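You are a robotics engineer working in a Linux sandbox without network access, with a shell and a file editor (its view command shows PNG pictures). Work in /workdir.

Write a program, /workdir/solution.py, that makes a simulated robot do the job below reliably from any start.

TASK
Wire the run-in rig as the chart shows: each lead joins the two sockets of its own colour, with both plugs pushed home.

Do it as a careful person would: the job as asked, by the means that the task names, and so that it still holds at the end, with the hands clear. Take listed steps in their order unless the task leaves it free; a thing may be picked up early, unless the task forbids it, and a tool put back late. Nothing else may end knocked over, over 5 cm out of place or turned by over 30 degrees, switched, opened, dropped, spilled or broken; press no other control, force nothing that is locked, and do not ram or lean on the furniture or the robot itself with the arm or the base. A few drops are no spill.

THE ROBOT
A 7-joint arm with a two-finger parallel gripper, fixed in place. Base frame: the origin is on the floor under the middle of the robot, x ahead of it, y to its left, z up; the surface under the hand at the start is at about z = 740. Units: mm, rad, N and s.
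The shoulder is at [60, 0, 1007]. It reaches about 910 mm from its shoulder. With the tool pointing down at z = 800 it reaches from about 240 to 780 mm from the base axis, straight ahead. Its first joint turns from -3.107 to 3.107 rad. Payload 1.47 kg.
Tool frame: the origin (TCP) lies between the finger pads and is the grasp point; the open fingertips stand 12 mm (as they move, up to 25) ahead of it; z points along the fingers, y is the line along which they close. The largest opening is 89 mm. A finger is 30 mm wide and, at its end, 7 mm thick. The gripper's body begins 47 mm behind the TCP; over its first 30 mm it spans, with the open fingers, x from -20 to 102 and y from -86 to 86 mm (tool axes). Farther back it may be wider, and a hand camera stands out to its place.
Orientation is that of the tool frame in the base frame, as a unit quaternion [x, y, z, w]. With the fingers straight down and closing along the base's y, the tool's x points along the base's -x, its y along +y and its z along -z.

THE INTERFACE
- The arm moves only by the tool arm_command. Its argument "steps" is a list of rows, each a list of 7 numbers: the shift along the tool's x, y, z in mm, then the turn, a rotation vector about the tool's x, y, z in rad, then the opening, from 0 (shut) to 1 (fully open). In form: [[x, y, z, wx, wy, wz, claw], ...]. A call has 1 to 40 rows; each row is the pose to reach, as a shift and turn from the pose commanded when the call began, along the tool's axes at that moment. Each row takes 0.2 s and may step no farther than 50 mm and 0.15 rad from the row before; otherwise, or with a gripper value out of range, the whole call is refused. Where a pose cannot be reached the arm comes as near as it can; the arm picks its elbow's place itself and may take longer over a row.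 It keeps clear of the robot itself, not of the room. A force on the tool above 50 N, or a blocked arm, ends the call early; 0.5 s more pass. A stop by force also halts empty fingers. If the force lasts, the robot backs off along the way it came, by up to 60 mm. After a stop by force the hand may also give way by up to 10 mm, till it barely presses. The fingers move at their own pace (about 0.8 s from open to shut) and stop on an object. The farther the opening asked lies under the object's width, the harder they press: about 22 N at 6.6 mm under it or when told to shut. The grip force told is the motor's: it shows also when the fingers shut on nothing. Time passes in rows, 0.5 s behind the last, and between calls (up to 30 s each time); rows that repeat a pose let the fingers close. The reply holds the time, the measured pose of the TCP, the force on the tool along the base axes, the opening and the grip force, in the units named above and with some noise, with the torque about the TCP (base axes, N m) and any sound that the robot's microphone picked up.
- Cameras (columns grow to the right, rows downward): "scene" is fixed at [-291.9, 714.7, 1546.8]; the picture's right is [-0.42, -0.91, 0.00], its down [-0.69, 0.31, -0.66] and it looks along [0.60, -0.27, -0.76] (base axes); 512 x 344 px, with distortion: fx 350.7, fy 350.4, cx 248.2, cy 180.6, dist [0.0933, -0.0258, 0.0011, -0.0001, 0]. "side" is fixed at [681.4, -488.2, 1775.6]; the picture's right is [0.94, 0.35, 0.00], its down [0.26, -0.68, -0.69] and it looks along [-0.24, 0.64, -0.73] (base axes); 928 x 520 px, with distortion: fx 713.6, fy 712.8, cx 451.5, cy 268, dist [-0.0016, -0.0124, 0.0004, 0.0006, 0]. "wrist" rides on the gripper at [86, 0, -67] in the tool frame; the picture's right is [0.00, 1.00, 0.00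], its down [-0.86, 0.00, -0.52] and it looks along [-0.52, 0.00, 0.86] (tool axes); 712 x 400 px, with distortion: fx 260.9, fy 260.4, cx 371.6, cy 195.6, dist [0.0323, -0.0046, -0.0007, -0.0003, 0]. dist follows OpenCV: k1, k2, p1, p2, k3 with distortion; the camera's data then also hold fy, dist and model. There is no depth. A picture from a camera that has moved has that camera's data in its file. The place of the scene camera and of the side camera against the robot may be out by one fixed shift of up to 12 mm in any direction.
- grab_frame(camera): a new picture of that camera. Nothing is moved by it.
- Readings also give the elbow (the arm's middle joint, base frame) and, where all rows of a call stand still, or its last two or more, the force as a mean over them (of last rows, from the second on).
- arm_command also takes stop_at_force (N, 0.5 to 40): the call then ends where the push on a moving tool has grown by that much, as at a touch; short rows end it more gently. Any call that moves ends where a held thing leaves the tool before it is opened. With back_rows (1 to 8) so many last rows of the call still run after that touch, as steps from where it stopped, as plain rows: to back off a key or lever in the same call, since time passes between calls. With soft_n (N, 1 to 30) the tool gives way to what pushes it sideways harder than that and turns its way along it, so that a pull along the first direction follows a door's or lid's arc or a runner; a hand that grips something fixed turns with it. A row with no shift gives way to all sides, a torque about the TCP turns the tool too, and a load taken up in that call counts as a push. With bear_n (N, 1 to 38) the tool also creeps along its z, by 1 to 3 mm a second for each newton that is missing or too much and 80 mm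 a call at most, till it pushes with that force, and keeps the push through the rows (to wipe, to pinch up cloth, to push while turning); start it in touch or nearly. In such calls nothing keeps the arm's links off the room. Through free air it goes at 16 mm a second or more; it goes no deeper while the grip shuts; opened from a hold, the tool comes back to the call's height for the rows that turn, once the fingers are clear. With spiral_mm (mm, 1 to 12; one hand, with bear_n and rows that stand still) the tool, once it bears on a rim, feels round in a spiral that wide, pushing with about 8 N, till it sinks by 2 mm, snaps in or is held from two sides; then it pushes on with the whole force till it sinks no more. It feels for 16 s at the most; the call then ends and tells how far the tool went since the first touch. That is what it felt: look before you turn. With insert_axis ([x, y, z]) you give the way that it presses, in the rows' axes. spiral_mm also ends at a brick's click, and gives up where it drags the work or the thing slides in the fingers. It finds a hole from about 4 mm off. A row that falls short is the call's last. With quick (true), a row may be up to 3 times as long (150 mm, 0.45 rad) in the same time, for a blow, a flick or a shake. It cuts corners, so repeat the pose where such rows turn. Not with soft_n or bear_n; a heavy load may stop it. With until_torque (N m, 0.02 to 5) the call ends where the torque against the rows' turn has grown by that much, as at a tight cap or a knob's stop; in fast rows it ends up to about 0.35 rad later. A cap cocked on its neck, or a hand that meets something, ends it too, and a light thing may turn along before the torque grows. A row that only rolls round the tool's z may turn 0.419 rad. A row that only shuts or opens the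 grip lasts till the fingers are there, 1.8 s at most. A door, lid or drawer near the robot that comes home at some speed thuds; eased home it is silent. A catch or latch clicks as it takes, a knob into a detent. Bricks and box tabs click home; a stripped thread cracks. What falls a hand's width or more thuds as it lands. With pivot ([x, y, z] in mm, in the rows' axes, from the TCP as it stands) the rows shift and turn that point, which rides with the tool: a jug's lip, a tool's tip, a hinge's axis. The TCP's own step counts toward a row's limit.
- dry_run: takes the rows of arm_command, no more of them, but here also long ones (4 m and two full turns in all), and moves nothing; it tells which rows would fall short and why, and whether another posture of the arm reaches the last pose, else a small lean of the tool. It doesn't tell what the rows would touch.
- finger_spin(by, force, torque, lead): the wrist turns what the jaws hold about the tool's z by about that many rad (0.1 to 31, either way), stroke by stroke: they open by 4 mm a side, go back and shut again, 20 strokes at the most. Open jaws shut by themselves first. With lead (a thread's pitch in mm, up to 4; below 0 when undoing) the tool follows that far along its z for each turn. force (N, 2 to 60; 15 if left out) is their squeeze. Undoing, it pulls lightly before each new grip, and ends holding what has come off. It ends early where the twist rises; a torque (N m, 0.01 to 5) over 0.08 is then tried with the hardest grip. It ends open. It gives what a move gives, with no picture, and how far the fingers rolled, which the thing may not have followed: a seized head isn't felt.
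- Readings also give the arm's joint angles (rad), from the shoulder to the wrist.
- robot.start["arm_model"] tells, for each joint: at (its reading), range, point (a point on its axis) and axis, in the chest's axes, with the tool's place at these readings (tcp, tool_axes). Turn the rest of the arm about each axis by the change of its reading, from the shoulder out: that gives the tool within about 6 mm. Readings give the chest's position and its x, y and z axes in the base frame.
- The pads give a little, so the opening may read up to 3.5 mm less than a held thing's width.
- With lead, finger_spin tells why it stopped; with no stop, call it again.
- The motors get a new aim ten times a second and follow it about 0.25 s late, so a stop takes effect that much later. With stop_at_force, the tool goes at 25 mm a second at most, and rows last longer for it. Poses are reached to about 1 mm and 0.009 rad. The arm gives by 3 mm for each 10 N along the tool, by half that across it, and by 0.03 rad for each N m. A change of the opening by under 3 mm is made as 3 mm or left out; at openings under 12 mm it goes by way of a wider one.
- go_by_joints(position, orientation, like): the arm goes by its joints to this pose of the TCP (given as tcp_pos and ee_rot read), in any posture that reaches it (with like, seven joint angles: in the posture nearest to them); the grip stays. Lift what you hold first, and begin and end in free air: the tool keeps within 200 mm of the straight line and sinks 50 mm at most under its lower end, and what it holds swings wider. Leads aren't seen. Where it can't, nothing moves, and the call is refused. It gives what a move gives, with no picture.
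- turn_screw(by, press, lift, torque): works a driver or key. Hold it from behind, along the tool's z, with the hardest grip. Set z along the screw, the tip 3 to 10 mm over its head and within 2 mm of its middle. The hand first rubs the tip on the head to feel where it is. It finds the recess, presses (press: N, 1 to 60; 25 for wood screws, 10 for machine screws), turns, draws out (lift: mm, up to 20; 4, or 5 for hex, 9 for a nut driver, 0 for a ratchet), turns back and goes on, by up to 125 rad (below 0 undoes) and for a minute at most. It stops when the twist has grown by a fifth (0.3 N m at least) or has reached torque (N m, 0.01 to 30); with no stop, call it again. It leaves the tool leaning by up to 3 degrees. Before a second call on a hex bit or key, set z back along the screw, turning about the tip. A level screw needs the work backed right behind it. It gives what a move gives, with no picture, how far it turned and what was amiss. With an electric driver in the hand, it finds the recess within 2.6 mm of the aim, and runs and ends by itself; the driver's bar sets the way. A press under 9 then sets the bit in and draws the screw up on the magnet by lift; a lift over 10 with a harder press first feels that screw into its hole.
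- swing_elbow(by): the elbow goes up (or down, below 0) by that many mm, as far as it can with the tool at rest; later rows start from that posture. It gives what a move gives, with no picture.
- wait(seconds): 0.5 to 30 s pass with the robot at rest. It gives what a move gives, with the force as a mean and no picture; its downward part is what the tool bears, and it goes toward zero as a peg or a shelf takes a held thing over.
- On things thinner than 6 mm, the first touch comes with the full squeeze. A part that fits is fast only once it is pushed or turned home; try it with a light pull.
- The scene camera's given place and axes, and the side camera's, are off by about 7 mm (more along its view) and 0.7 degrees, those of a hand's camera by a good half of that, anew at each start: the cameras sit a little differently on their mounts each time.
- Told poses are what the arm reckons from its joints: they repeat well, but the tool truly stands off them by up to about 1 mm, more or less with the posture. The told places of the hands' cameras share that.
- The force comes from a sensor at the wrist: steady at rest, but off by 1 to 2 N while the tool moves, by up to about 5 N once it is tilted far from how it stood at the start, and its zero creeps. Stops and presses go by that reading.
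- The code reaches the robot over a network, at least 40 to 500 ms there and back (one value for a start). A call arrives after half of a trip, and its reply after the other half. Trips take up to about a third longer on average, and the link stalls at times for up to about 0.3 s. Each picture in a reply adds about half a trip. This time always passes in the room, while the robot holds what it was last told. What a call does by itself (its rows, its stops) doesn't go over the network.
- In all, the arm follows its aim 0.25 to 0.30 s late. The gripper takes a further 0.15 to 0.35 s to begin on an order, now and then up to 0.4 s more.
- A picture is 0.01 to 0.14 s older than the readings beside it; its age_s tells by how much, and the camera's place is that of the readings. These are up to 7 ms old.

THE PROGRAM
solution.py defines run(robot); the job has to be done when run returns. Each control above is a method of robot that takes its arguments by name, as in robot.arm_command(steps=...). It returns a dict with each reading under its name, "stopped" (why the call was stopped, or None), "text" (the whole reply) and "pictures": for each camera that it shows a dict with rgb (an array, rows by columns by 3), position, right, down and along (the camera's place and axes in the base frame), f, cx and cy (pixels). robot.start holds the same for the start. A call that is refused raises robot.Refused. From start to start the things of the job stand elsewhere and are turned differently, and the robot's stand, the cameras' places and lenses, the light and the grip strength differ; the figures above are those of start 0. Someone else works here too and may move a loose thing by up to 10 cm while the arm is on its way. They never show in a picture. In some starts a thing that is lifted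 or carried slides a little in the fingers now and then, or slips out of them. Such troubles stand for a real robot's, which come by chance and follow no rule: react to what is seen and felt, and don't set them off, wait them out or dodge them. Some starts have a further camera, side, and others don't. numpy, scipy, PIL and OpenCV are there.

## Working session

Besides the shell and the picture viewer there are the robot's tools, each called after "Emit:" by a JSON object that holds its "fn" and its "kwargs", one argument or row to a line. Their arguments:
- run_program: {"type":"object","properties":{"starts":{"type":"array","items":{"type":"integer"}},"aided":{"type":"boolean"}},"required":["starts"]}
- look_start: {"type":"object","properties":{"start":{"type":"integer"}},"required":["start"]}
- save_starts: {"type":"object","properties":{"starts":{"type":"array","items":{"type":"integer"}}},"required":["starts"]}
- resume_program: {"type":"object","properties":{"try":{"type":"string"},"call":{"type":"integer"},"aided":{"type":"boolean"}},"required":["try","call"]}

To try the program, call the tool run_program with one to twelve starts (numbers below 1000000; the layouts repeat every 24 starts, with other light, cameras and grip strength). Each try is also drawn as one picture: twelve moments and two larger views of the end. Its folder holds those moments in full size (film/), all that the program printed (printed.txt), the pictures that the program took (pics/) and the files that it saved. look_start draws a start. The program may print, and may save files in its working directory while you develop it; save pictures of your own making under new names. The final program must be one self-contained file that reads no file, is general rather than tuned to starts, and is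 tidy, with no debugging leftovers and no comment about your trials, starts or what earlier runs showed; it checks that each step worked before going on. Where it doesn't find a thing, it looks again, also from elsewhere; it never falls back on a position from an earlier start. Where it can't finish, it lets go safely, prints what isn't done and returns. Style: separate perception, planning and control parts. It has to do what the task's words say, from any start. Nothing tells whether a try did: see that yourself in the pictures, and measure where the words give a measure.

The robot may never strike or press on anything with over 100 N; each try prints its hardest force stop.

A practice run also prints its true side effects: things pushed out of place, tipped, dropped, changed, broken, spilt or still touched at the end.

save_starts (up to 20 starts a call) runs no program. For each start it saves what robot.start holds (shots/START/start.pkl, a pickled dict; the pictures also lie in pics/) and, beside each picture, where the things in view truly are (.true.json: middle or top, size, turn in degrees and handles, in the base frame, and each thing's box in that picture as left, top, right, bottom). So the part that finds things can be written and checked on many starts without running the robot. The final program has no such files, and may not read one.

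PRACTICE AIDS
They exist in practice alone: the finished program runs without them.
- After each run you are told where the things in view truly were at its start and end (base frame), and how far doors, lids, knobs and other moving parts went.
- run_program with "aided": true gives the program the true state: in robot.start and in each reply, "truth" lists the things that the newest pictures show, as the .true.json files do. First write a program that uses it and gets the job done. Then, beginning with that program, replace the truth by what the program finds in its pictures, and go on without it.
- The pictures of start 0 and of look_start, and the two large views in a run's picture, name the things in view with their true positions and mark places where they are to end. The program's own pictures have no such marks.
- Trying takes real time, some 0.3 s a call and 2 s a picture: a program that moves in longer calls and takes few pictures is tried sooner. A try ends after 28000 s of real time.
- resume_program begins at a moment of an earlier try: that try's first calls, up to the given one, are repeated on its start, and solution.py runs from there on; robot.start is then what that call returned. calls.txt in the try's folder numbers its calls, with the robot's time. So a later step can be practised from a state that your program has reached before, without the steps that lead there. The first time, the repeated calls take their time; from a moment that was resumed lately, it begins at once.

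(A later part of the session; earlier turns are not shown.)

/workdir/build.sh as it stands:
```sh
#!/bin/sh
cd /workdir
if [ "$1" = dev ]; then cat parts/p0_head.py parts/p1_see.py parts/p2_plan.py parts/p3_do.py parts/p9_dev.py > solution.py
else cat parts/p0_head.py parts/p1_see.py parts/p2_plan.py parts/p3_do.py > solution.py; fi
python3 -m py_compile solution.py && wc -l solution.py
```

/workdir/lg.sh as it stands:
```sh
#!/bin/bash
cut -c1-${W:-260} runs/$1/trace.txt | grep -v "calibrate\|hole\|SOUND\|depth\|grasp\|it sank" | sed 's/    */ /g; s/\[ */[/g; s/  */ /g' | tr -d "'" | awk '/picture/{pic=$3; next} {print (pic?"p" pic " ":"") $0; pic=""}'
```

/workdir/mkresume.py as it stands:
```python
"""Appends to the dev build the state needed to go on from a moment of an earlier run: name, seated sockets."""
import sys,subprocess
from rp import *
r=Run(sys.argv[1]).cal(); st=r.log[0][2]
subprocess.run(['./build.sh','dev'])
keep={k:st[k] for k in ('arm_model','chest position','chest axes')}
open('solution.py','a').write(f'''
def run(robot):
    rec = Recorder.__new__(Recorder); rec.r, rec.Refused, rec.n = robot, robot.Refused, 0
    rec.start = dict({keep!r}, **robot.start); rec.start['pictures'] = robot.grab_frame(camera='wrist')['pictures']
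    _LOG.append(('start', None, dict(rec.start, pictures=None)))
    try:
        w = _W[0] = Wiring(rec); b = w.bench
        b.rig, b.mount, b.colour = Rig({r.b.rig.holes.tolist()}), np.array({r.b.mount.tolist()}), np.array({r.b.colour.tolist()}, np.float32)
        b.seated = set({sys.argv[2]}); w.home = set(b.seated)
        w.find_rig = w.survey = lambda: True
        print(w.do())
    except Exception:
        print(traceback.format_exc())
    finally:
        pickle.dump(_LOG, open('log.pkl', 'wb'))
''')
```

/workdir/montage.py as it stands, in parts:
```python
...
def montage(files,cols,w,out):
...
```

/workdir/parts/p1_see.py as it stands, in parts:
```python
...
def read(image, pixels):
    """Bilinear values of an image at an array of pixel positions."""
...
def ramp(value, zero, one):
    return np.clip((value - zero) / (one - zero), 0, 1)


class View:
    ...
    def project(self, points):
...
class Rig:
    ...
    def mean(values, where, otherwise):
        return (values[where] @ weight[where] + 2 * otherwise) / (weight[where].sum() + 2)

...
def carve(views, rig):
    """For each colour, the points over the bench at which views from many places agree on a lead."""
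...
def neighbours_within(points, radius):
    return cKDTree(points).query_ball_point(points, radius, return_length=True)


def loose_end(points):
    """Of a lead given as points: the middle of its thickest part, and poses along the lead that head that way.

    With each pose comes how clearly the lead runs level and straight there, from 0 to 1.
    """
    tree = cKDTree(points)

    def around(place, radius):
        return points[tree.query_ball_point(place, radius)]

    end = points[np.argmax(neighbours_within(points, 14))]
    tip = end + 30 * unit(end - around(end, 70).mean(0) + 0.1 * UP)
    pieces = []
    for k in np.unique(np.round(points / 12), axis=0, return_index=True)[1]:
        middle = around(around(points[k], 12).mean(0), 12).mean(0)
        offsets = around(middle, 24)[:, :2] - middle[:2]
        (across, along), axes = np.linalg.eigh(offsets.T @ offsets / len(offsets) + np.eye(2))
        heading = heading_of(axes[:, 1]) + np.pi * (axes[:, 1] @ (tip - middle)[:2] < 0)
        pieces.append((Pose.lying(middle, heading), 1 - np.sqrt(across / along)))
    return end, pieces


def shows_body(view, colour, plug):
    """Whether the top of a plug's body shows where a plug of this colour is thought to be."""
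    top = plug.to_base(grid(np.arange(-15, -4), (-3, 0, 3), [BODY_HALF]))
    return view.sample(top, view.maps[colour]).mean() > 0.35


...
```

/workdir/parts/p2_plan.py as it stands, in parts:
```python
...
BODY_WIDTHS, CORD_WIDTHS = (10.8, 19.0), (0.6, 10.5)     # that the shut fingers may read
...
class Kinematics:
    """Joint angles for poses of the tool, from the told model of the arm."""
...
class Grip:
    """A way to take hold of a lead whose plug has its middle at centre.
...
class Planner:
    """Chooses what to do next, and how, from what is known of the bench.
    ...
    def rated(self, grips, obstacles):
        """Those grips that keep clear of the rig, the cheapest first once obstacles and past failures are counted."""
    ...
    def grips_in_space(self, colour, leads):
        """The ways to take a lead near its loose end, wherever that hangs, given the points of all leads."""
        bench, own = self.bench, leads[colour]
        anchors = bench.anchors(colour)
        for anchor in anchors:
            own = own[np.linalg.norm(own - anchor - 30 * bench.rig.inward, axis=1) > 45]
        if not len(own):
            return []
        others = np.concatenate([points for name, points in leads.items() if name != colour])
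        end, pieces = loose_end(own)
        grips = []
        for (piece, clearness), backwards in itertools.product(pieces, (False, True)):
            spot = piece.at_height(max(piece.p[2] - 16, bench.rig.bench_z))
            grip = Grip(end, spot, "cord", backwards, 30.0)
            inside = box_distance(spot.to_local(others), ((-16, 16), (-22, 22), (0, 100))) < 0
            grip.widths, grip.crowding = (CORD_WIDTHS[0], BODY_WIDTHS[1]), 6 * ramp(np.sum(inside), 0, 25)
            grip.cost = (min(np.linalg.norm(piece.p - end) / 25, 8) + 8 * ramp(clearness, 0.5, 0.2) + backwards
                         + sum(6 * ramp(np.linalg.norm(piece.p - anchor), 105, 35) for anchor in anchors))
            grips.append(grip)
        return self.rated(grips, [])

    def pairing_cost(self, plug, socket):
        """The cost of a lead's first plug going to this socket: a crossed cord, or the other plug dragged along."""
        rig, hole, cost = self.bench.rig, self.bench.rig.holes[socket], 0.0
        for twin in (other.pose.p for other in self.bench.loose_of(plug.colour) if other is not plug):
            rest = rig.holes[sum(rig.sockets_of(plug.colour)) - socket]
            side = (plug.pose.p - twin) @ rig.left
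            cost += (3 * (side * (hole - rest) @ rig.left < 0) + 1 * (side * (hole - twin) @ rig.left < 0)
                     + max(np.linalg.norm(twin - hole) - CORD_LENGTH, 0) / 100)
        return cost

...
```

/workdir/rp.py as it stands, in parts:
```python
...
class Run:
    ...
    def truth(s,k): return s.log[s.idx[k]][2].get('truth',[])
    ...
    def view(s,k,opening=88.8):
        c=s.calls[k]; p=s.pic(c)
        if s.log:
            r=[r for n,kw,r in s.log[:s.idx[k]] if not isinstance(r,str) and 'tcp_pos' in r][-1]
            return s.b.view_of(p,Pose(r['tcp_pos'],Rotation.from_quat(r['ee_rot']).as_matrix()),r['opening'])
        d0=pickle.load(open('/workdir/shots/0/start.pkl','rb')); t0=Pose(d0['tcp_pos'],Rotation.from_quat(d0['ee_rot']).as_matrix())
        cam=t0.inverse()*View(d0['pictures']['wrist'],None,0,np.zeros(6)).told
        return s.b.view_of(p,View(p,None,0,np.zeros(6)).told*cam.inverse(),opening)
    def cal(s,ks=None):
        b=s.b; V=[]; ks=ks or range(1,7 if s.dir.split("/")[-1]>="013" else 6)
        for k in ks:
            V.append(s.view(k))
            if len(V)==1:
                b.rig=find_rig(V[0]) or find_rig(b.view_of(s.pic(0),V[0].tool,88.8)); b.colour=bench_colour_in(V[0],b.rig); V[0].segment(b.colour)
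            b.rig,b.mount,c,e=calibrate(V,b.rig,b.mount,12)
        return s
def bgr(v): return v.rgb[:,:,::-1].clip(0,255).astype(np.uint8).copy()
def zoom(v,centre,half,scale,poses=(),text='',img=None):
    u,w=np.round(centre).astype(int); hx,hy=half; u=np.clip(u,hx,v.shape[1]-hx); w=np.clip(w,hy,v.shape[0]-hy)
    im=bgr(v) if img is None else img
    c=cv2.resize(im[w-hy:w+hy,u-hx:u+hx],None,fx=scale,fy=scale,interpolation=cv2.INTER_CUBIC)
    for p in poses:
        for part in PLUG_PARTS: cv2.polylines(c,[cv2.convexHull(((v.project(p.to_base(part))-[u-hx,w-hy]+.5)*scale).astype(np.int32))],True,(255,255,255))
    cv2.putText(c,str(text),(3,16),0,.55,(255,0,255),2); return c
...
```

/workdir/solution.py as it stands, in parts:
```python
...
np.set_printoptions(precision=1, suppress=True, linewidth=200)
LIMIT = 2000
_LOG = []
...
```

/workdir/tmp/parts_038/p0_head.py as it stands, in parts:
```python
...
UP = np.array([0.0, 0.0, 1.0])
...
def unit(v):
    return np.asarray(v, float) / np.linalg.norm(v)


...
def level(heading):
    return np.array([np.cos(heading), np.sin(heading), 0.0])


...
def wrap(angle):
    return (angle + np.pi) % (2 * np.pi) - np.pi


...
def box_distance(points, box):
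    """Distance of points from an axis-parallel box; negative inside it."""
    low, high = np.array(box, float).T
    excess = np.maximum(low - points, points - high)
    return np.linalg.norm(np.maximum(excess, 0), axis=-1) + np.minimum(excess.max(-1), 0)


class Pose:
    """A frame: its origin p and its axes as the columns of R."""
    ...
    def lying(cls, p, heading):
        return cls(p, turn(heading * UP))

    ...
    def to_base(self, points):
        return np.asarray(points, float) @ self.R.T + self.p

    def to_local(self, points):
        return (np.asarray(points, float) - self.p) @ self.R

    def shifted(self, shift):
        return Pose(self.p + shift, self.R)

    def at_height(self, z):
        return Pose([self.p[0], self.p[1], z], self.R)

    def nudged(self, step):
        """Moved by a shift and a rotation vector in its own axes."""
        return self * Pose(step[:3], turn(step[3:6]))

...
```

View /workdir/tmp/m.png

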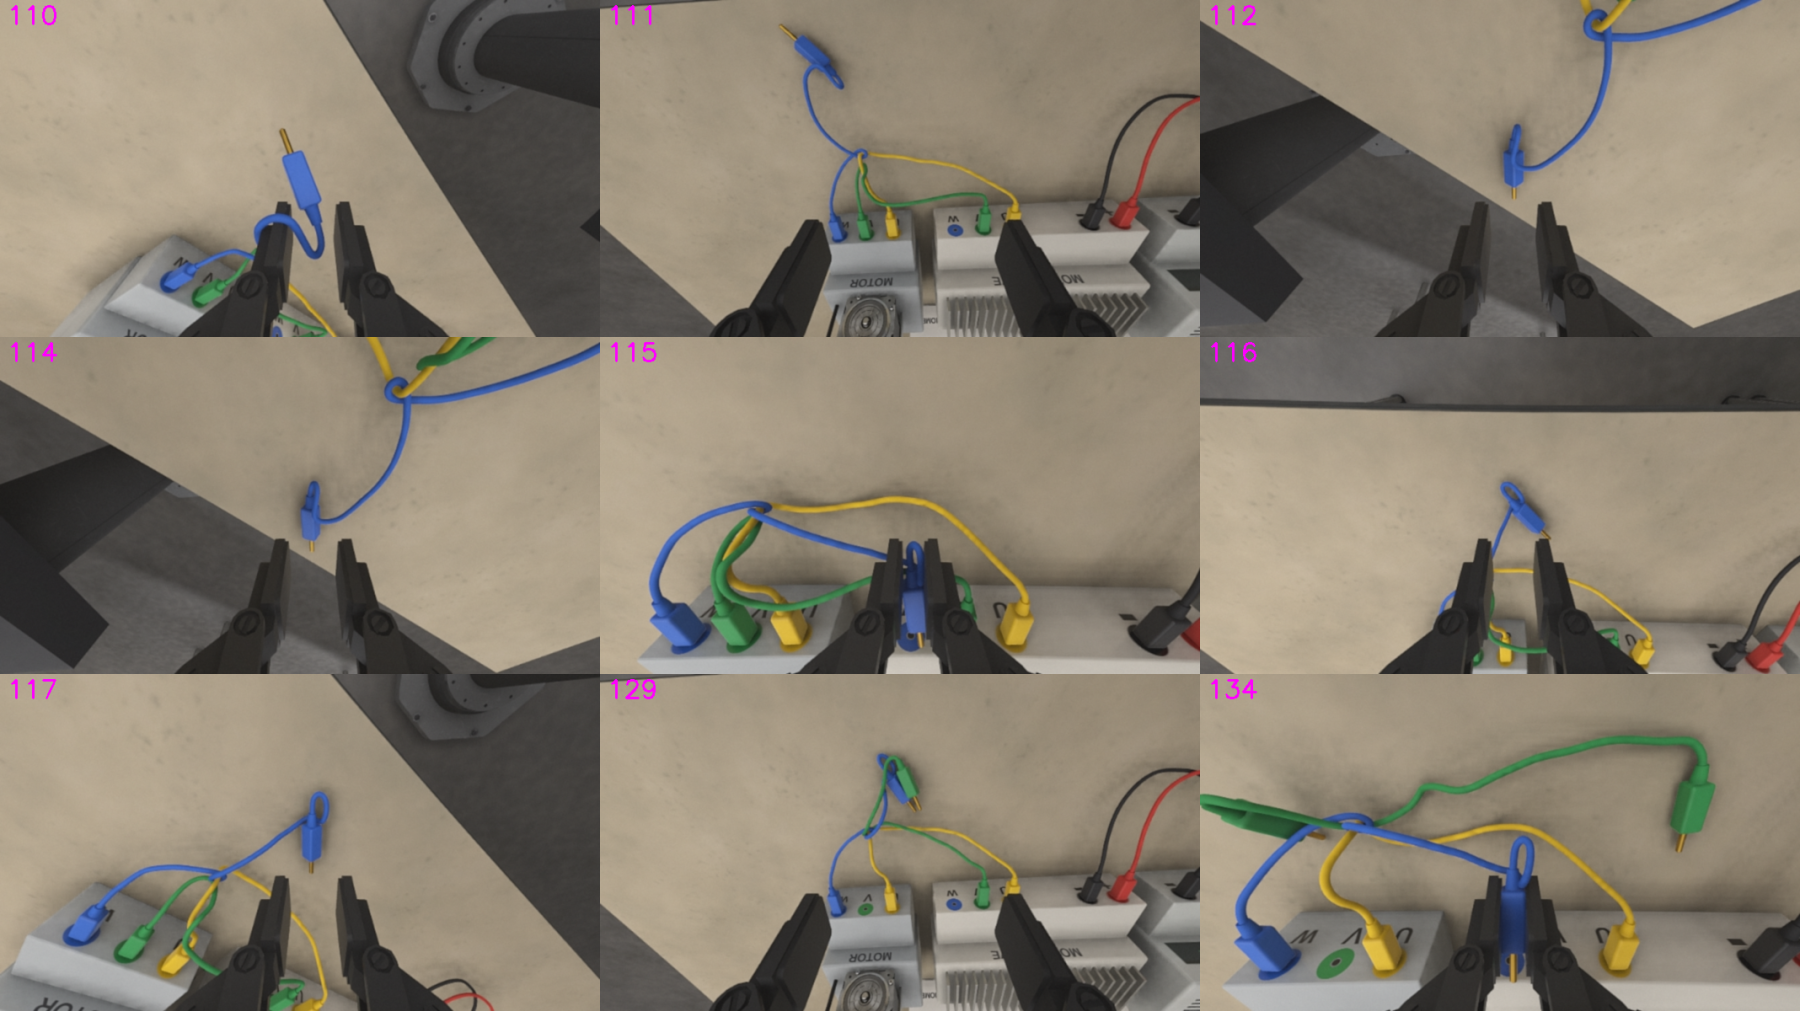

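```bash
cd /workdir && python3 - <<'E'
p='parts/p1_see.py'; s=open(p).read()
old=s[s.index('def loose_end(points):'):s.index('def shows_body(')]
new='''def loose_end(points):
    """Of a lead given as points: the middle of its thickest part, a place beyond that, and places along the lead."""
    tree = cKDTree(points)

    def middle(place, radius):
        return points[tree.query_ball_point(place, radius)].mean(0)

    end = points[np.argmax(neighbours_within(points, 14))]
    seeds = points[np.unique(np.round(points / 12), axis=0, return_index=True)[1]]
    places = np.array([middle(middle(seed, 10), 10) for seed in seeds])
    distinct = np.unique(np.round(places / 7), axis=0, return_index=True)[1]
    return end, end + 30 * unit(end - middle(end, 70) + 0.1 * UP), places[distinct]


'''
s=s.replace(old,new); open(p,'w').write(s)
p='parts/p2_plan.py'; s=open(p).read()
old=s[s.index('        end, pieces = loose_end(own)'):s.index('    def pairing_cost')]
new='''        end, tip, places = loose_end(own)
        grips = []
        for place, heading in itertools.product(places, np.radians(np.arange(0, 360, 20))):
            spot = Pose.lying(place, heading).at_height(max(place[2] - 14, bench.rig.bench_z))
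            backwards = bool(level(heading) @ (tip - place) < 0)
            grip = Grip(end, spot.nudged([0, 0, 0, 0, 0, np.pi * backwards]), "cord", backwards, 32.0)
            mine, foreign = (local[box_distance(local, ((-18, 18), (-25, 25), (0, 100))) < 0]
                             for local in (spot.to_local(own), spot.to_local(others)))
            under_fingers = np.sum(ramp(np.abs(mine[:, 1]), 8, 15))
            grip.widths, grip.crowding = (CORD_WIDTHS[0], BODY_WIDTHS[1]), 5 * ramp(len(foreign), 0, 40)
            grip.cost = (min(np.linalg.norm(place - end) / 15, 10) + 10 * ramp(under_fingers / (len(mine) + 1), 0, 0.3)
                         + backwards + sum(6 * ramp(np.linalg.norm(place - anchor), 105, 35) for anchor in anchors))
            grips.append(grip)
        return self.rated(grips, [])

'''
s=s.replace(old,new); open(p,'w').write(s)
E
cat > t_tug4.py <<'E'
import sys,time,re
from rp import *
r0=Run('038_start510').cal(); r=Run('039_start510'); r.b=r0.b; rig=r.b.rig
r.calls=[None]+r.calls[-(len(r.idx)-1):]
P=Planner(Kinematics(r0.log[0][2]),r.b); ims=[]
S0={0,1,2,3,4,5,7,8,9}
for last,colour,seated in ((14,'blue',S0),(30,'blue',S0),(62,'blue',S0),(109,'blue',S0),(164,'green',{0,1,2,3,4,5,6,7})):
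    r.b.seated=seated
    V=[r.view(k) for k in range(max(last-14,1),last+1)]; L=carve(V,rig); t=time.time()
    G=P.grips_in_space(colour,L); print(last,len(G),round(time.time()-t,1),'end',rig.frame.to_local(G[0].centre))
    for t in r.truth(last):
        if t['name']==colour+' plug' and t['centre'][2]<780: print('  truth',rig.frame.to_local(t['centre']),t['yaw']-np.degrees(rig.heading),t['tilt'])
    for g in G[:4]: print('  ',rig.frame.to_local(g.spot.p),round(np.degrees(wrap(g.spot.heading-rig.heading))),g.backwards,round(g.cost,1),round(g.crowding,1))
    for v in V[-6::2]+V[-1:]:
        im=bgr(v); s=G[0].spot.shifted(14*UP)
        for y in (-16,16):
            e=v.project(s.to_base([[-15,y,0],[15,y,0]])).astype(int); cv2.line(im,tuple(e[0].tolist()),tuple(e[1].tolist()),(255,0,255),1)
        ims.append(zoom(v,v.project(s.p),(80,60),3,img=im,text=last))
montage(ims,4,400,'/workdir/tmp/m.png')
E
python3 t_tug4.py
```

```text
14 617 5.2 end [-105.  -195.    17.5]
  truth [-101.93 -194.98   26.7 ] -210.88200996548233 43
   [-112.76 -177.1    31.15] -45 False 10.3 2.6
   [-108.25 -168.87   38.37] -65 False 10.8 0.9
   [-112.76 -177.1    31.15] 135 True 11.3 2.6
   [-108.25 -168.87   38.37] 115 True 11.8 0.9
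30 731 5.6 end [ -97.5 -195.    15. ]
  truth [ -91.32 -199.91   17.7 ] -196.88200996548233 65
   [-111.83 -171.5    20.78] -45 False 9.2 3.4
   [-114.48 -173.37   18.27] -45 False 9.6 3.6
   [-111.83 -171.5    20.78] 135 True 10.2 3.4
   [-114.48 -173.37   18.27] 135 True 10.6 3.6
62 691 5.0 end [ -95.  -205.    12.5]
  truth [ -86.35 -207.68   16.7 ] -193.88200996548233 67
   [-116.74 -188.37   16.35] -25 False 8.9 4.3
   [-116.28 -187.61   17.33] -25 False 9.2 4.4
   [-116.74 -188.37   16.35] 155 True 9.9 4.3
   [-116.28 -187.61   17.33] 155 True 10.2 4.4
109 677 3.3 end [ -92.5 -202.5   12.5]
  truth [ -78.58 -205.54   12.7 ] -195.88200996548233 75
   [-112.87 -190.42    9.98] -25 False 12.2 8.4
   [-111.54 -189.92   12.21] -25 False 12.3 8.5
   [-113.38 -191.27    8.65] -25 False 12.4 8.3
   [-112.87 -190.42    9.98] 155 True 13.2 8.4
164 576 4.1 end [-170.  -172.5   12.5]
  truth [-168.46 -166.84   12.7 ] 15.117990034517682 90
   [-104.43 -157.16   47.82] -145 False 5.8 0.0
   [-104.43 -157.16   47.82] -165 False 5.9 0.1
   [-169.34 -172.25    0.32] -165 False 6.2 5.6
   [ -97.3 -157.8   55.7] -145 False 6.5 0.0
```

View /workdir/tmp/m.png

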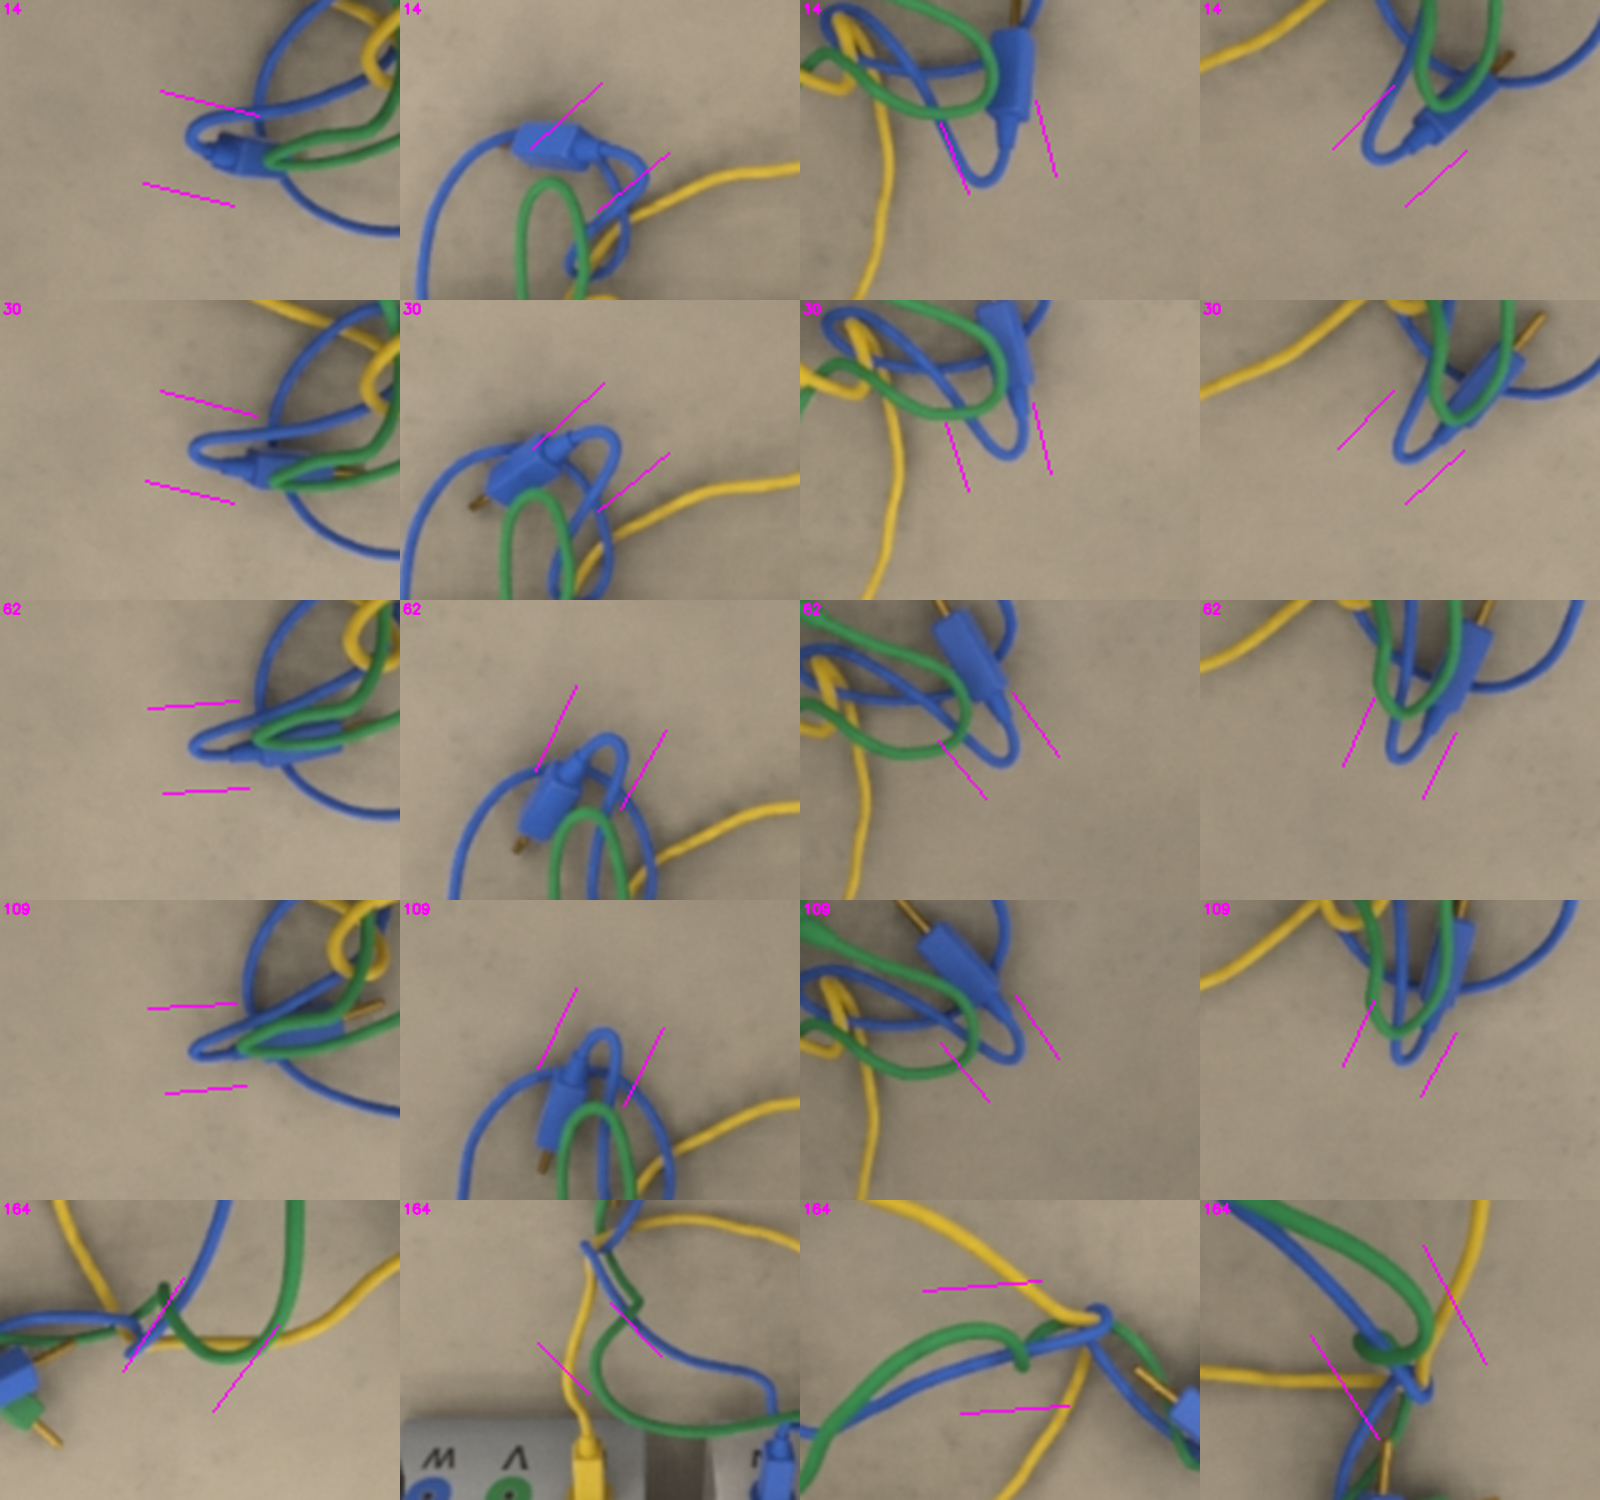

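```bash
cd /workdir && python3 - <<'E'
p='parts/p2_plan.py'; s=open(p).read()
old=s[s.index('        end, tip, places = loose_end(own)'):s.index('    def pairing_cost')]
new='''        end, tip, places = loose_end(own)
        grips = []
        for place, heading in itertools.product(places, np.radians(np.arange(0, 360, 20))):
            spot = Pose.lying(place, heading).at_height(max(place[2] - 16, bench.rig.bench_z))
            backwards = bool(level(heading) @ (tip - place) < 0)
            grip = Grip(end, spot.nudged([0, 0, 0, 0, 0, np.pi * backwards]), "cord", backwards, 30.0)
            mine, foreign = (local[box_distance(local, ((-17, 17), (-23, 23), (0, 100))) < 0]
                             for local in (spot.to_local(own), spot.to_local(others)))
            under_fingers = np.sum(ramp(np.abs(mine[:, 1]), 8, 15)) / (len(mine) + 1)
            grip.widths, grip.crowding = (CORD_WIDTHS[0], BODY_WIDTHS[1]), 4 * ramp(len(foreign), 0, 40)
            grip.cost = (min(np.linalg.norm(place - end) / 25, 6) + 5 * ramp(len(mine), 450, 150) + 20 * under_fingers
                         + backwards + sum(6 * ramp(np.linalg.norm(place - anchor), 85, 35) for anchor in anchors))
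            grips.append(grip)
        return self.rated(grips, [])

'''
s=s.replace(old,new); open(p,'w').write(s)
E
sed -i 's/shifted(14\*UP)/shifted(12*UP)/' t_tug4.py; python3 t_tug4.py
```

```text
14 618 4.8 end [-105.  -195.    17.5]
  truth [-101.93 -194.98   26.7 ] -210.88200996548233 43
   [-108.5  -188.76    9.39] -85 False 8.7 7.1
   [-107.14 -187.31   12.81] -65 False 8.9 7.3
   [-108.5  -188.76    9.39] -65 False 8.9 7.5
   [-109.37 -186.39   20.41] -85 False 9.1 6.9
30 736 5.3 end [ -97.5 -195.    15. ]
  truth [ -91.32 -199.91   17.7 ] -196.88200996548233 65
   [-105.58 -189.03    8.5 ] -65 False 9.9 7.2
   [-102.49 -191.      8.51] -65 False 10.2 7.9
   [-105.58 -189.03    8.5 ] 135 False 10.8 7.7
   [-105.58 -189.03    8.5 ] 115 True 10.9 7.2
62 691 6.3 end [ -95.  -205.    12.5]
  truth [ -86.35 -207.68   16.7 ] -193.88200996548233 67
   [-116.74 -188.37   14.35] -25 False 9.9 3.7
   [-104.56 -199.45    8.35] -45 False 10.4 7.2
   [-115.   -192.44   11.17] -5 False 10.5 3.8
   [-116.28 -187.61   15.33] -25 False 10.7 4.1
109 678 5.9 end [ -92.5 -202.5   12.5]
  truth [ -78.58 -205.54   12.7 ] -195.88200996548233 75
   [-110.36 -195.83    1.9 ] 175 False 10.4 7.4
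   [-101.87 -193.1     9.23] 155 False 10.4 7.3
   [-101.87 -193.1     9.23] -45 False 11.2 7.4
   [-110.36 -195.83    1.9 ] -25 False 11.2 7.5
164 576 4.8 end [-170.  -172.5   12.5]
  truth [-168.46 -166.84   12.7 ] 15.117990034517682 90
   [-104.43 -157.16   45.82] -145 False 9.0 0.4
   [-104.43 -157.16   45.82] -165 False 9.0 0.4
   [ -99.57 -158.37   51.61] -145 False 9.3 0.0
   [ -97.3 -157.8   53.7] -145 False 9.3 0.0
```

View /workdir/tmp/m.png

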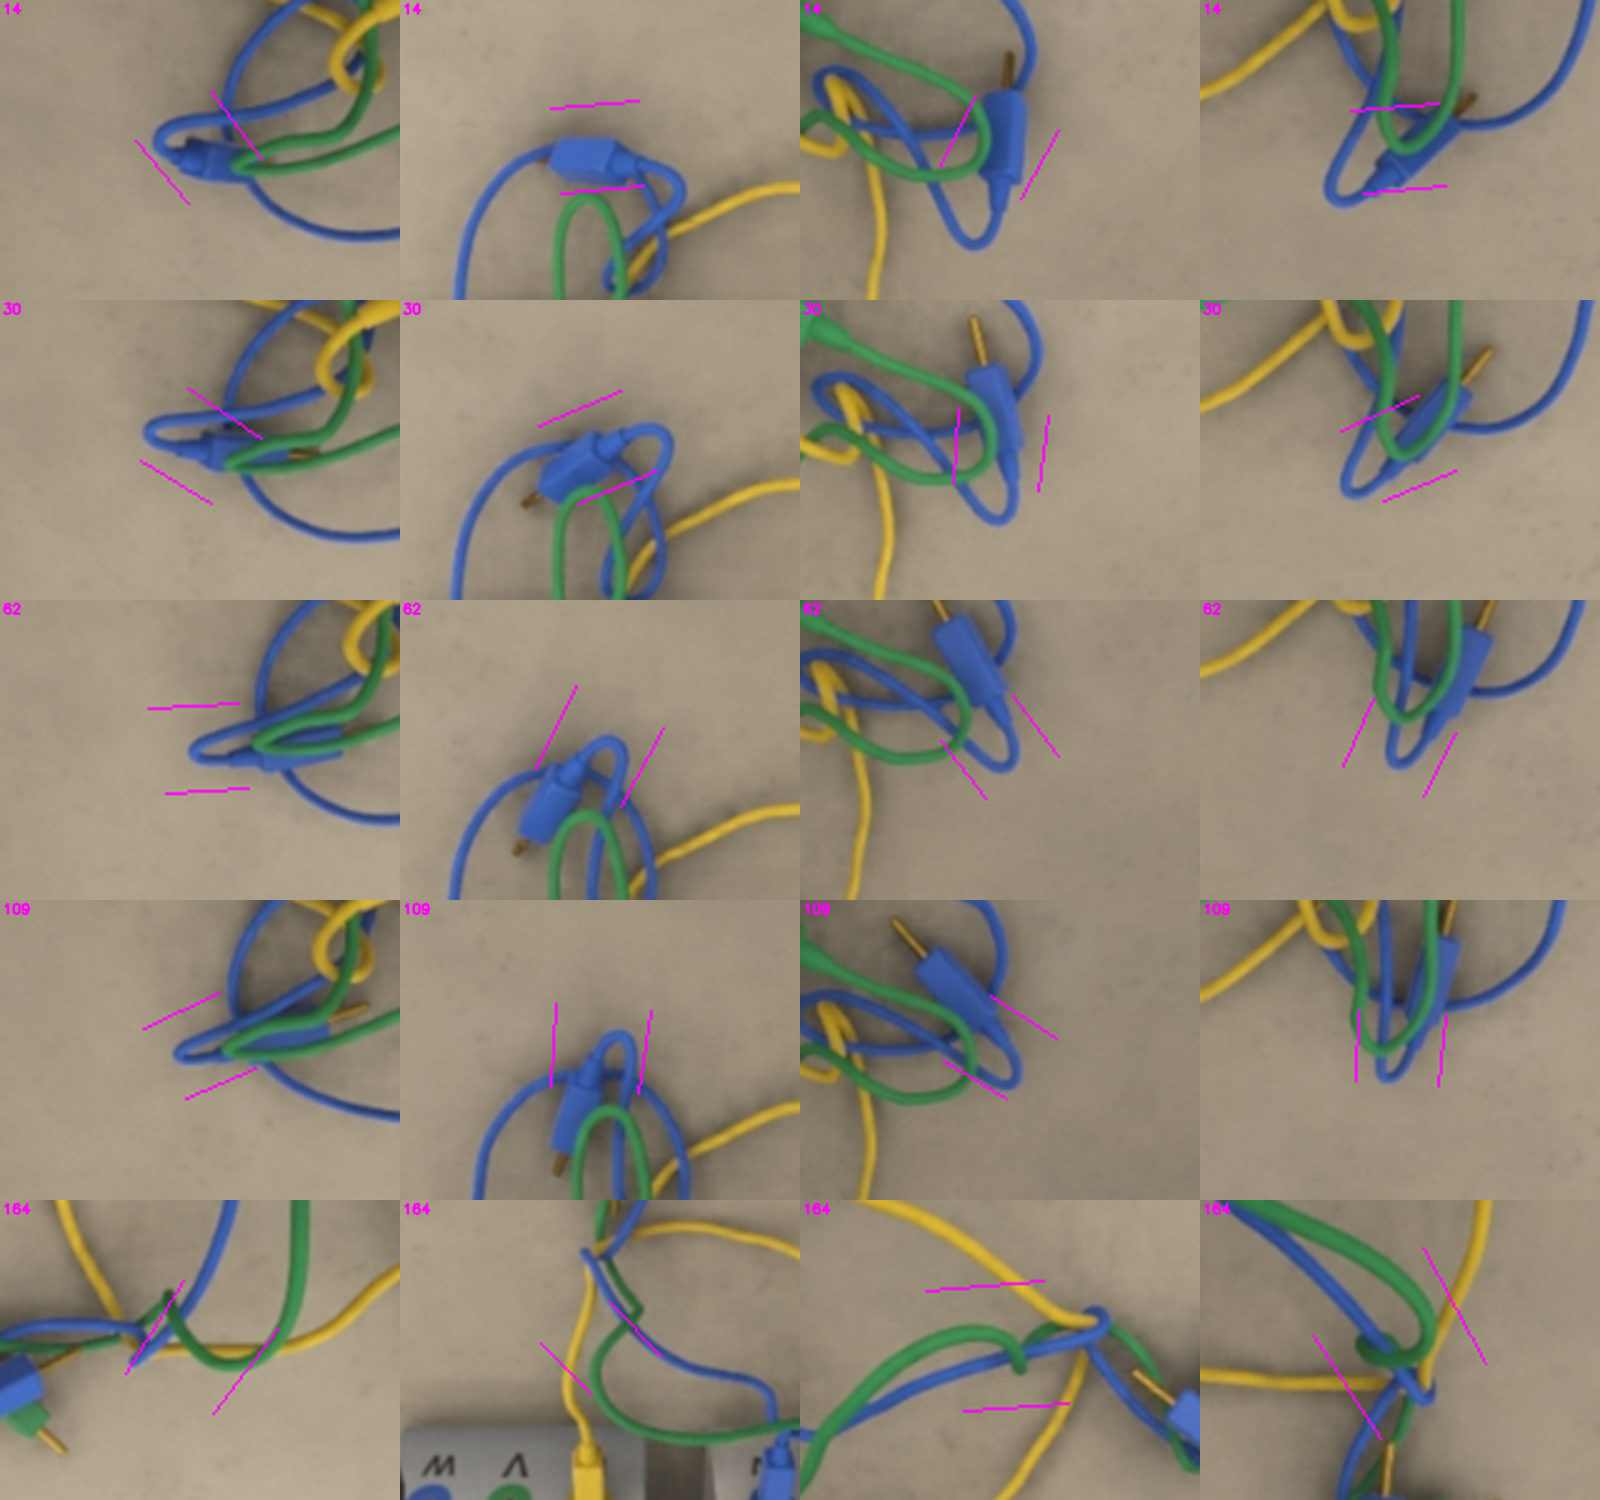

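```bash
cd /workdir && python3 mkresume.py 038_start510 "[0,1,2,3,4,5,7,8,9]" && sed -i 's/^LIMIT = 2000/LIMIT = 480/' solution.py && grep -n "^LIMIT" solution.py
```

```text
1919 solution.py
1844:LIMIT = 480
```

Emit:
{"fn": "resume_program", "kwargs": {
  "try": "038_start510",
  "call": 397,
  "aided": true
}}

```text
start 510: the program ran to its end; ended at 1214 s after 133 calls; force stops 0; side effects: none; picture: runs/040_start510/film.png
truly, at the start (base frame, mm): red lead middle [194.0, 585.0, 743.0]; red plug middle [155.0, 690.0, 746.0], turned -11.0 degrees; red plug middle [269.0, 668.0, 746.0], turned -11.0 degrees; black lead middle [301.0, 428.0, 743.0]; black plug middle [292.0, 540.0, 746.0], turned -27.0 degrees; black plug middle [396.0, 487.0, 746.0], turned -27.0 degrees; yellow lead middle [440.0, 243.0, 743.0]; yellow plug middle [488.0, 344.0, 746.0], turned -57.0 degrees; yellow plug middle [551.0, 246.0, 746.0], turned -57.0 degrees; green lead middle [345.0, 205.0, 740.0]; green plug middle [385.0, 309.0, 746.0], turned -52.0 degrees; green plug middle [457.0, 218.0, 747.0], turned -52.0 degrees; blue lead middle [680.0, 53.0, 743.0]; blue plug middle [711.0, 160.0, 746.0], turned -47.0 degrees; blue plug middle [790.0, 75.0, 746.0], turned -47.0 degrees
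truly, at the end (base frame, mm): red lead middle [326.0, 471.0, 772.0]; red plug middle [352.0, 579.0, 786.0], turned -45.0 degrees; red plug middle [433.0, 497.0, 786.0], turned -45.0 degrees; black lead middle [352.0, 445.0, 770.0]; black plug middle [378.0, 552.0, 786.0], turned -45.0 degrees; black plug middle [459.0, 471.0, 786.0], turned -45.0 degrees; yellow lead middle [535.0, 287.0, 765.0]; yellow plug middle [529.0, 402.0, 786.0], turned -45.0 degrees; yellow plug middle [640.0, 290.0, 786.0], turned 124.0 degrees; green lead middle [596.0, 271.0, 780.0]; green plug middle [555.0, 375.0, 786.0], turned -45.0 degrees; green plug middle [667.0, 264.0, 786.0], turned -45.0 degrees; blue lead middle [587.0, 256.0, 774.0]; blue plug middle [581.0, 349.0, 786.0], turned -57.0 degrees; blue plug middle [693.0, 238.0, 786.0], turned -45.0 degrees
Trying again: a plug slipped out of the fingers
[]
```

```bash
cd /workdir && W=200 ./lg.sh 040_start510 | grep -v "loose ;\|search blue True\|MOVE None\|by joints\|SHORT" | head -50
```

```text
1000.1 search blue False
1000.1 TUG blue {red: 1642, black: 156, yellow: 1879, green: 2317, blue: 2072} [([-117.5 -187.5 60.2] h-45, False, np.float64(7.3), np.float64(0.0)), ([-117.5 -187.5 60.2] h-25, Fals
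p14 1056.5 TUG blue {red: 1708, black: 143, yellow: 1744, green: 1849, blue: 1786} [([-107.5 -188.4 7.6] h-65, False, np.float64(8.7), np.float64(7.4)), ([-107.5 -187.3 12.9] h-85, Fals
1056.5 pick (cord, set 7, 30.0, 0.8, lean 0, STAGE, , 7.4 8.7 8.7, [0. -2.4])
1083.9 shut 13.3 True force 27.8
1083.9 set down [-200. -200. 6.5] h0
1096.6 STOP call 74 force [1.0, 1.4, 1.5] 13.3
p15 1102.3 loose *blu [-181.2 -185.3 6.7] h-57 0.99 ; kept 0
1102.3 MOVE (blue, [-181.2 -185.3 6.7] h-57, 0.99, 6) []
1102.3 pick (body, set 8, 26.0, 1.5, lean 0, direct, , 0.0 0.0 0.3, [0. -2.6])
p16 1111.8 loose *blu [-180.9 -187.8 6.9] h-51 0.78 ; kept 0
1111.8 pick (body, set 8, 26.0, 5.3, lean 0, direct, , 1.0 1.0 1.3, [0. -2.7])
1121.2 STOP call 86 stopped in row 1: the held thing left the tool; the commanded pose is now the measured one [1.1, 1.6, 1.8] 12.8
1123.6 shut 13.3 True force 17.7
1125.3 STOP call 89 stopped in row 3: the held thing left the tool; the commanded pose is now the measured one [0.1, 0.5, -0.6] 0.0
p17 1130.0 loose *blu [-176.7 -181. 6.8] h-49 0.98 ; kept 0
1130.0 SETBACK a plug slipped out of the fingers
1130.0 MOVE (blue, [-176.7 -181. 6.8] h-49, 0.98, 6) []
1130.0 pick (body, set 8, 26.0, 5.3, lean 0, direct, , 1.3 1.3 1.6, [0. -2.7])
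p18 1132.5 loose *blu [-176.6 -181.1 6.9] h-49 0.99 ; kept 0
1132.5 pick (body, set 8, 26.0, 5.3, lean 0, direct, , 2.0 2.0 2.3, [0. -2.7])
1141.8 STOP call 99 stopped in row 1: the held thing left the tool; the commanded pose is now the measured one [1.3, 1.0, 1.1] 13.3
1144.7 shut 13.3 True force 27.9
p19 1156.4 pin [2.4 0. 2.4] pitch 2.0
1169.0 SPIRAL
1176.0 gap 6 -0.6
p21 1184.3 gap 8 -0.7
1184.3 gap 9 0.2
1184.3 gap 7 0.0
p22 1192.5 gap 4 0.0
1192.5 gap 5 -0.2
1192.5 gap 6 -1.0
p23 1200.5 gap 2 0.3
1200.5 gap 3 -0.1
p24 1208.3 gap 0 0.3
1208.3 gap 1 -0.8
```

View /workdir/runs/040_start510/film.png

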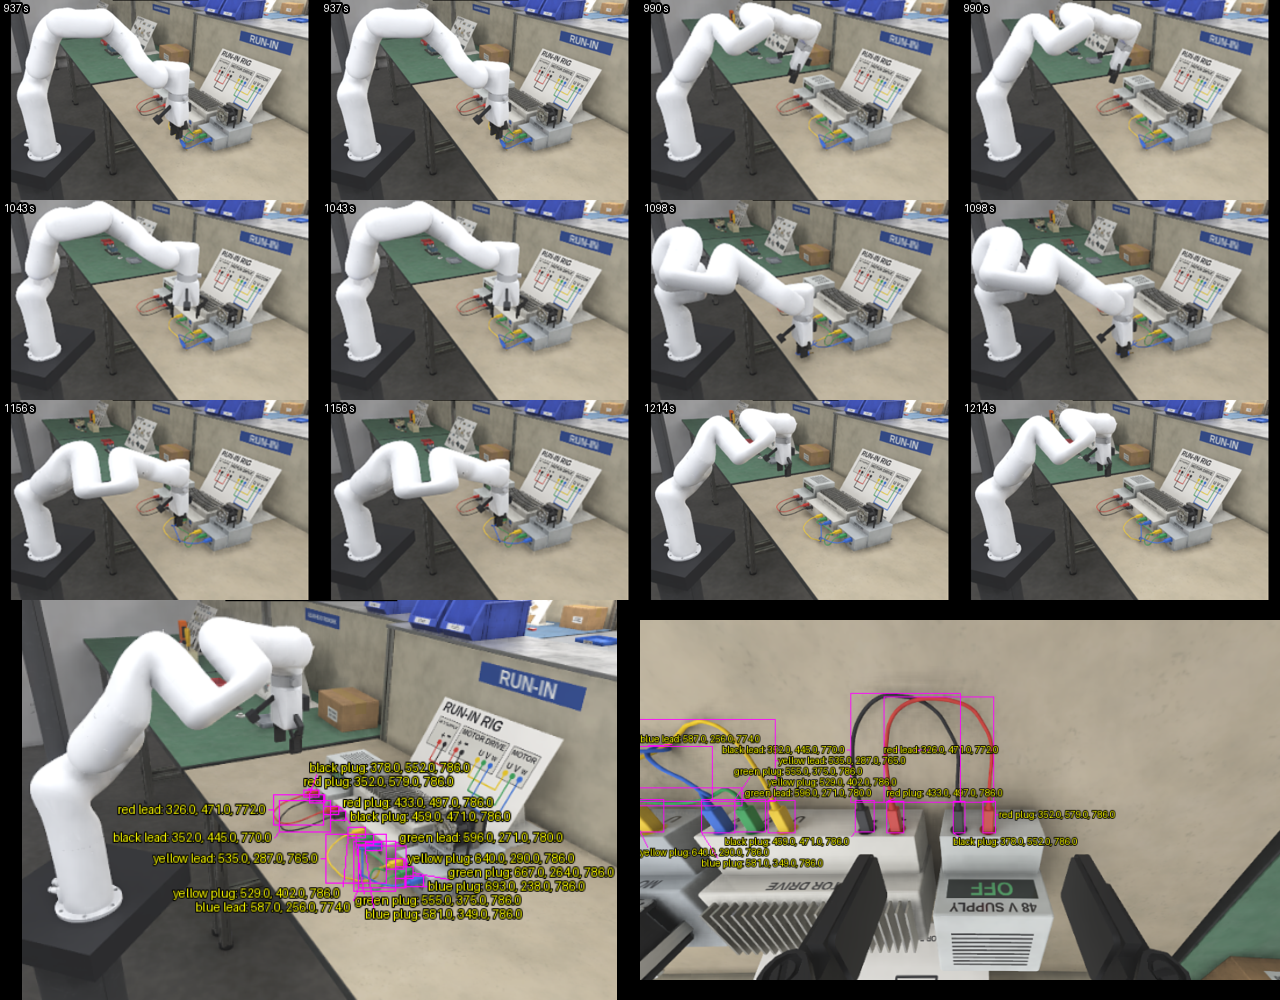

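```bash
cd /workdir && grep -h ELBOW runs/038_*/trace.txt runs/039_*/trace.txt runs/040_*/trace.txt | cut -c1-170 | head -30; python3 - <<'E'
p='parts/p2_plan.py'; s=open(p).read()
old=s[s.index('        end, tip, places = loose_end(own)'):s.index('    def pairing_cost')]
new='''        end, tip, places = loose_end(own)
        grips = []
        for place, angle, backwards in itertools.product(places, np.radians(np.arange(0, 180, 20)), (False, True)):
            heading = angle + np.pi * (level(angle) @ (tip - place) < 0)
            spot = Pose.lying(place, heading).at_height(max(place[2] - 16, bench.rig.bench_z))
            mine, foreign = (local[box_distance(local, ((-17, 17), (-23, 23), (0, 100))) < 0]
                             for local in (spot.to_local(own), spot.to_local(others)))
            thinness, under_fingers = ramp(len(mine), 450, 150), ramp(np.abs(mine[:, 1]), 8, 15).sum() / (len(mine) + 1)
            grip = Grip(end, spot, "cord", backwards, 30.0)
            grip.widths, grip.crowding = (CORD_WIDTHS[0], BODY_WIDTHS[1]), 4 * ramp(len(foreign), 0, 40)
            grip.cost = (min(np.linalg.norm(place - end) / 25, 6) + 5 * thinness + 20 * under_fingers + backwards
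                         + sum(6 * ramp(np.linalg.norm(place - anchor), 85, 35) for anchor in anchors))
            grips.append(grip)
        return self.rated(grips, [])

'''
s=s.replace(old,new)
s=s.replace('''"""The ways to take a lead near its loose end, wherever that hangs, given the points of all leads."""''','''"""The ways to take a lead wherever it hangs, best by its loose plug, given the points of all leads."""''')
open(p,'w').write(s)
E
python3 t_tug4.py | head -14; ls runs | awk -F_ '{print $1}' | sort -u | tail -8; grep -l TUG runs/03[0-8]_*/trace.txt
```

```text
 326.1    ELBOW [2.077, 1.651, -1.801, 2.213, 1.496, 1.803, 2.332] [2.077, 1.649, -1.801, 2.213, 1.496, 1.801, 2.332]
 324.6    ELBOW [-0.836, 0.873, 1.765, 2.136, -0.88, 1.349, -2.358] [-1.178, 0.178, 1.852, 2.201, -0.204, 1.0, -2.861]
  16.4    ELBOW [2.66, -0.192, -1.791, 2.318, -0.26, 0.798, -2.349] [2.658, -0.192, -1.789, 2.32, -0.26, 0.798, -2.349]
 134.4    ELBOW [2.571, 0.452, -1.611, 2.447, 0.635, 0.826, 2.88] [2.601, 0.309, -1.632, 2.463, 0.459, 0.754, 3.009]
 186.5    ELBOW [2.806, 0.543, -2.025, 2.354, 0.543, 1.108, 2.541] [3.0, 0.396, -2.173, 2.368, 0.375, 1.038, 2.676]
 470.2    ELBOW [2.62, 0.276, -1.707, 2.171, 0.316, 1.038, 2.567] [2.684, 0.192, -1.747, 2.176, 0.218, 1.016, 2.644]
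 306.8    ELBOW [2.615, 0.284, -1.639, 2.15, 0.332, 1.037, 2.548] [2.649, 0.176, -1.641, 2.159, 0.208, 1.005, 2.644]
14 618 3.9 end [-105.  -195.    17.5]
  truth [-101.93 -194.98   26.7 ] -210.88200996548233 43
   [-108.5  -188.76    9.39] -85 False 8.7 7.1
   [-107.14 -187.31   12.81] -65 False 8.9 7.3
   [-108.5  -188.76    9.39] -65 False 8.9 7.5
   [-109.37 -186.39   20.41] -85 False 9.1 6.9
30 736 5.6 end [ -97.5 -195.    15. ]
  truth [ -91.32 -199.91   17.7 ] -196.88200996548233 65
   [-105.58 -189.03    8.5 ] -65 False 9.9 7.2
   [-102.49 -191.      8.51] -65 False 10.2 7.9
   [-105.58 -189.03    8.5 ] 135 False 10.8 7.7
   [-105.58 -189.03    8.5 ] 115 True 10.9 7.2
62 691 3.8 end [ -95.  -205.    12.5]
  truth [ -86.35 -207.68   16.7 ] -193.88200996548233 67
033
034
035
036
037
038
039
040
runs/033_start295/trace.txt
runs/034_start324/trace.txt
runs/038_start510/trace.txt
```

```bash
cd /workdir && for r in 033_start295 034_start324; do W=220 ./lg.sh $r | grep -B3 -A5 "TUG" | grep -v "MOVE None" | head -16; grep -B22 TUG runs/$r/trace.txt | grep picture | head -12 | awk '{printf $3" "}'; echo; grep "gap" runs/$r/trace.txt | awk '{printf $1":"$3" "}'; echo; done
```

```text
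 778.5 search yellow True
 778.5 search yellow False
 778.5 TUG yellow {red: 1669, black: 1356, yellow: 2481, green: 2101, blue: 2153} [([-69.5 59.9 29.9] h72, False, np.float64(2.1), np.float64(0.1)), ([-68.7 62.6 30.7] h73, False, np.float64(2.3), np.fl
 778.5 pick (cord, set 49, 30.0, 0.8, lean 0, STAGE, , 0.1 2.1 2.6, [-0. 1.7])
 794.2 by joints [0.723, 0.084, -0.096, 1.979, 0.007, 1.08, 1.721]
 811.1 shut 2.7 True force 27.9
 811.1 set down [-140. 20. 6.5] h30
p55  833.3 loose *yel [-145.1 25.4 6.7] h56 0.98 ; kept 0
51 52 53 54 
129.6:8 185.4:7 241.8:5 305.7:0 377.7:2 433.8:6 484.3:9 542.0:1 598.2:3 884.5:4 893.9:8 893.9:9 893.9:7 902.6:4 933.2:4 933.2:5 933.2:6 942.1:2 942.1:3 950.6:0 950.6:1 
 999.8 search green True
 999.8 search green False
 999.8 TUG green {red: 1893, black: 857, yellow: 1934, green: 2001, blue: 1753} [([-138.2 -228.6 0.9] h-128, False, np.float64(1.4), np.float64(0.8)), ([-138. -227.4 3. ] h-130, False, np.float64(1.4
 999.8 pick (cord, set 10, 30.0, 0.8, lean 0, STAGE, , 0.8 1.4 1.4, [-0. -1.5])
1023.6 shut 16.8 True force 17.2
1023.6 set down None
p69 1041.4 loose *gre [-157.9 -210.8 6.7] h-152 0.92 ; kept 0
1041.4 MOVE (green, [-157.9 -210.8 6.7] h-152, 0.92, 5) []
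--
1257.3 search green True
1257.3 search green False
1257.3 TUG green {red: 1782, black: 826, yellow: 1926, green: 2287, blue: 2019} [([-191.6 -134.1 11.1] h45, False, np.float64(0.3), np.float64(0.0)), ([-192.4 -135. 9.8] h44, False, np.float64(0.4), n
1257.3 pick (cord, set 4, 30.0, 0.8, lean 0, STAGE, , 0.0 0.3 0.8, [-0. 1.9])
1273.1 by joints [0.592, -0.054, -0.227, 2.138, -0.014, 1.052, 1.943]
1287.0 shut 17.9 True force 18.8
1287.0 set down [-180. -240. 6.5] h65
65 66 67 68 86 87 88 89 
111.5:8 166.3:5 237.3:2 305.7:6 363.3:9 432.1:1 496.9:0 552.2:7 671.4:3 799.9:4 1355.0:5 1363.7:8 1363.7:9 1363.7:7 1371.7:4 1371.7:5 1371.7:6 1379.9:2 1379.9:3 1388.1:0 1388.1:1 
```

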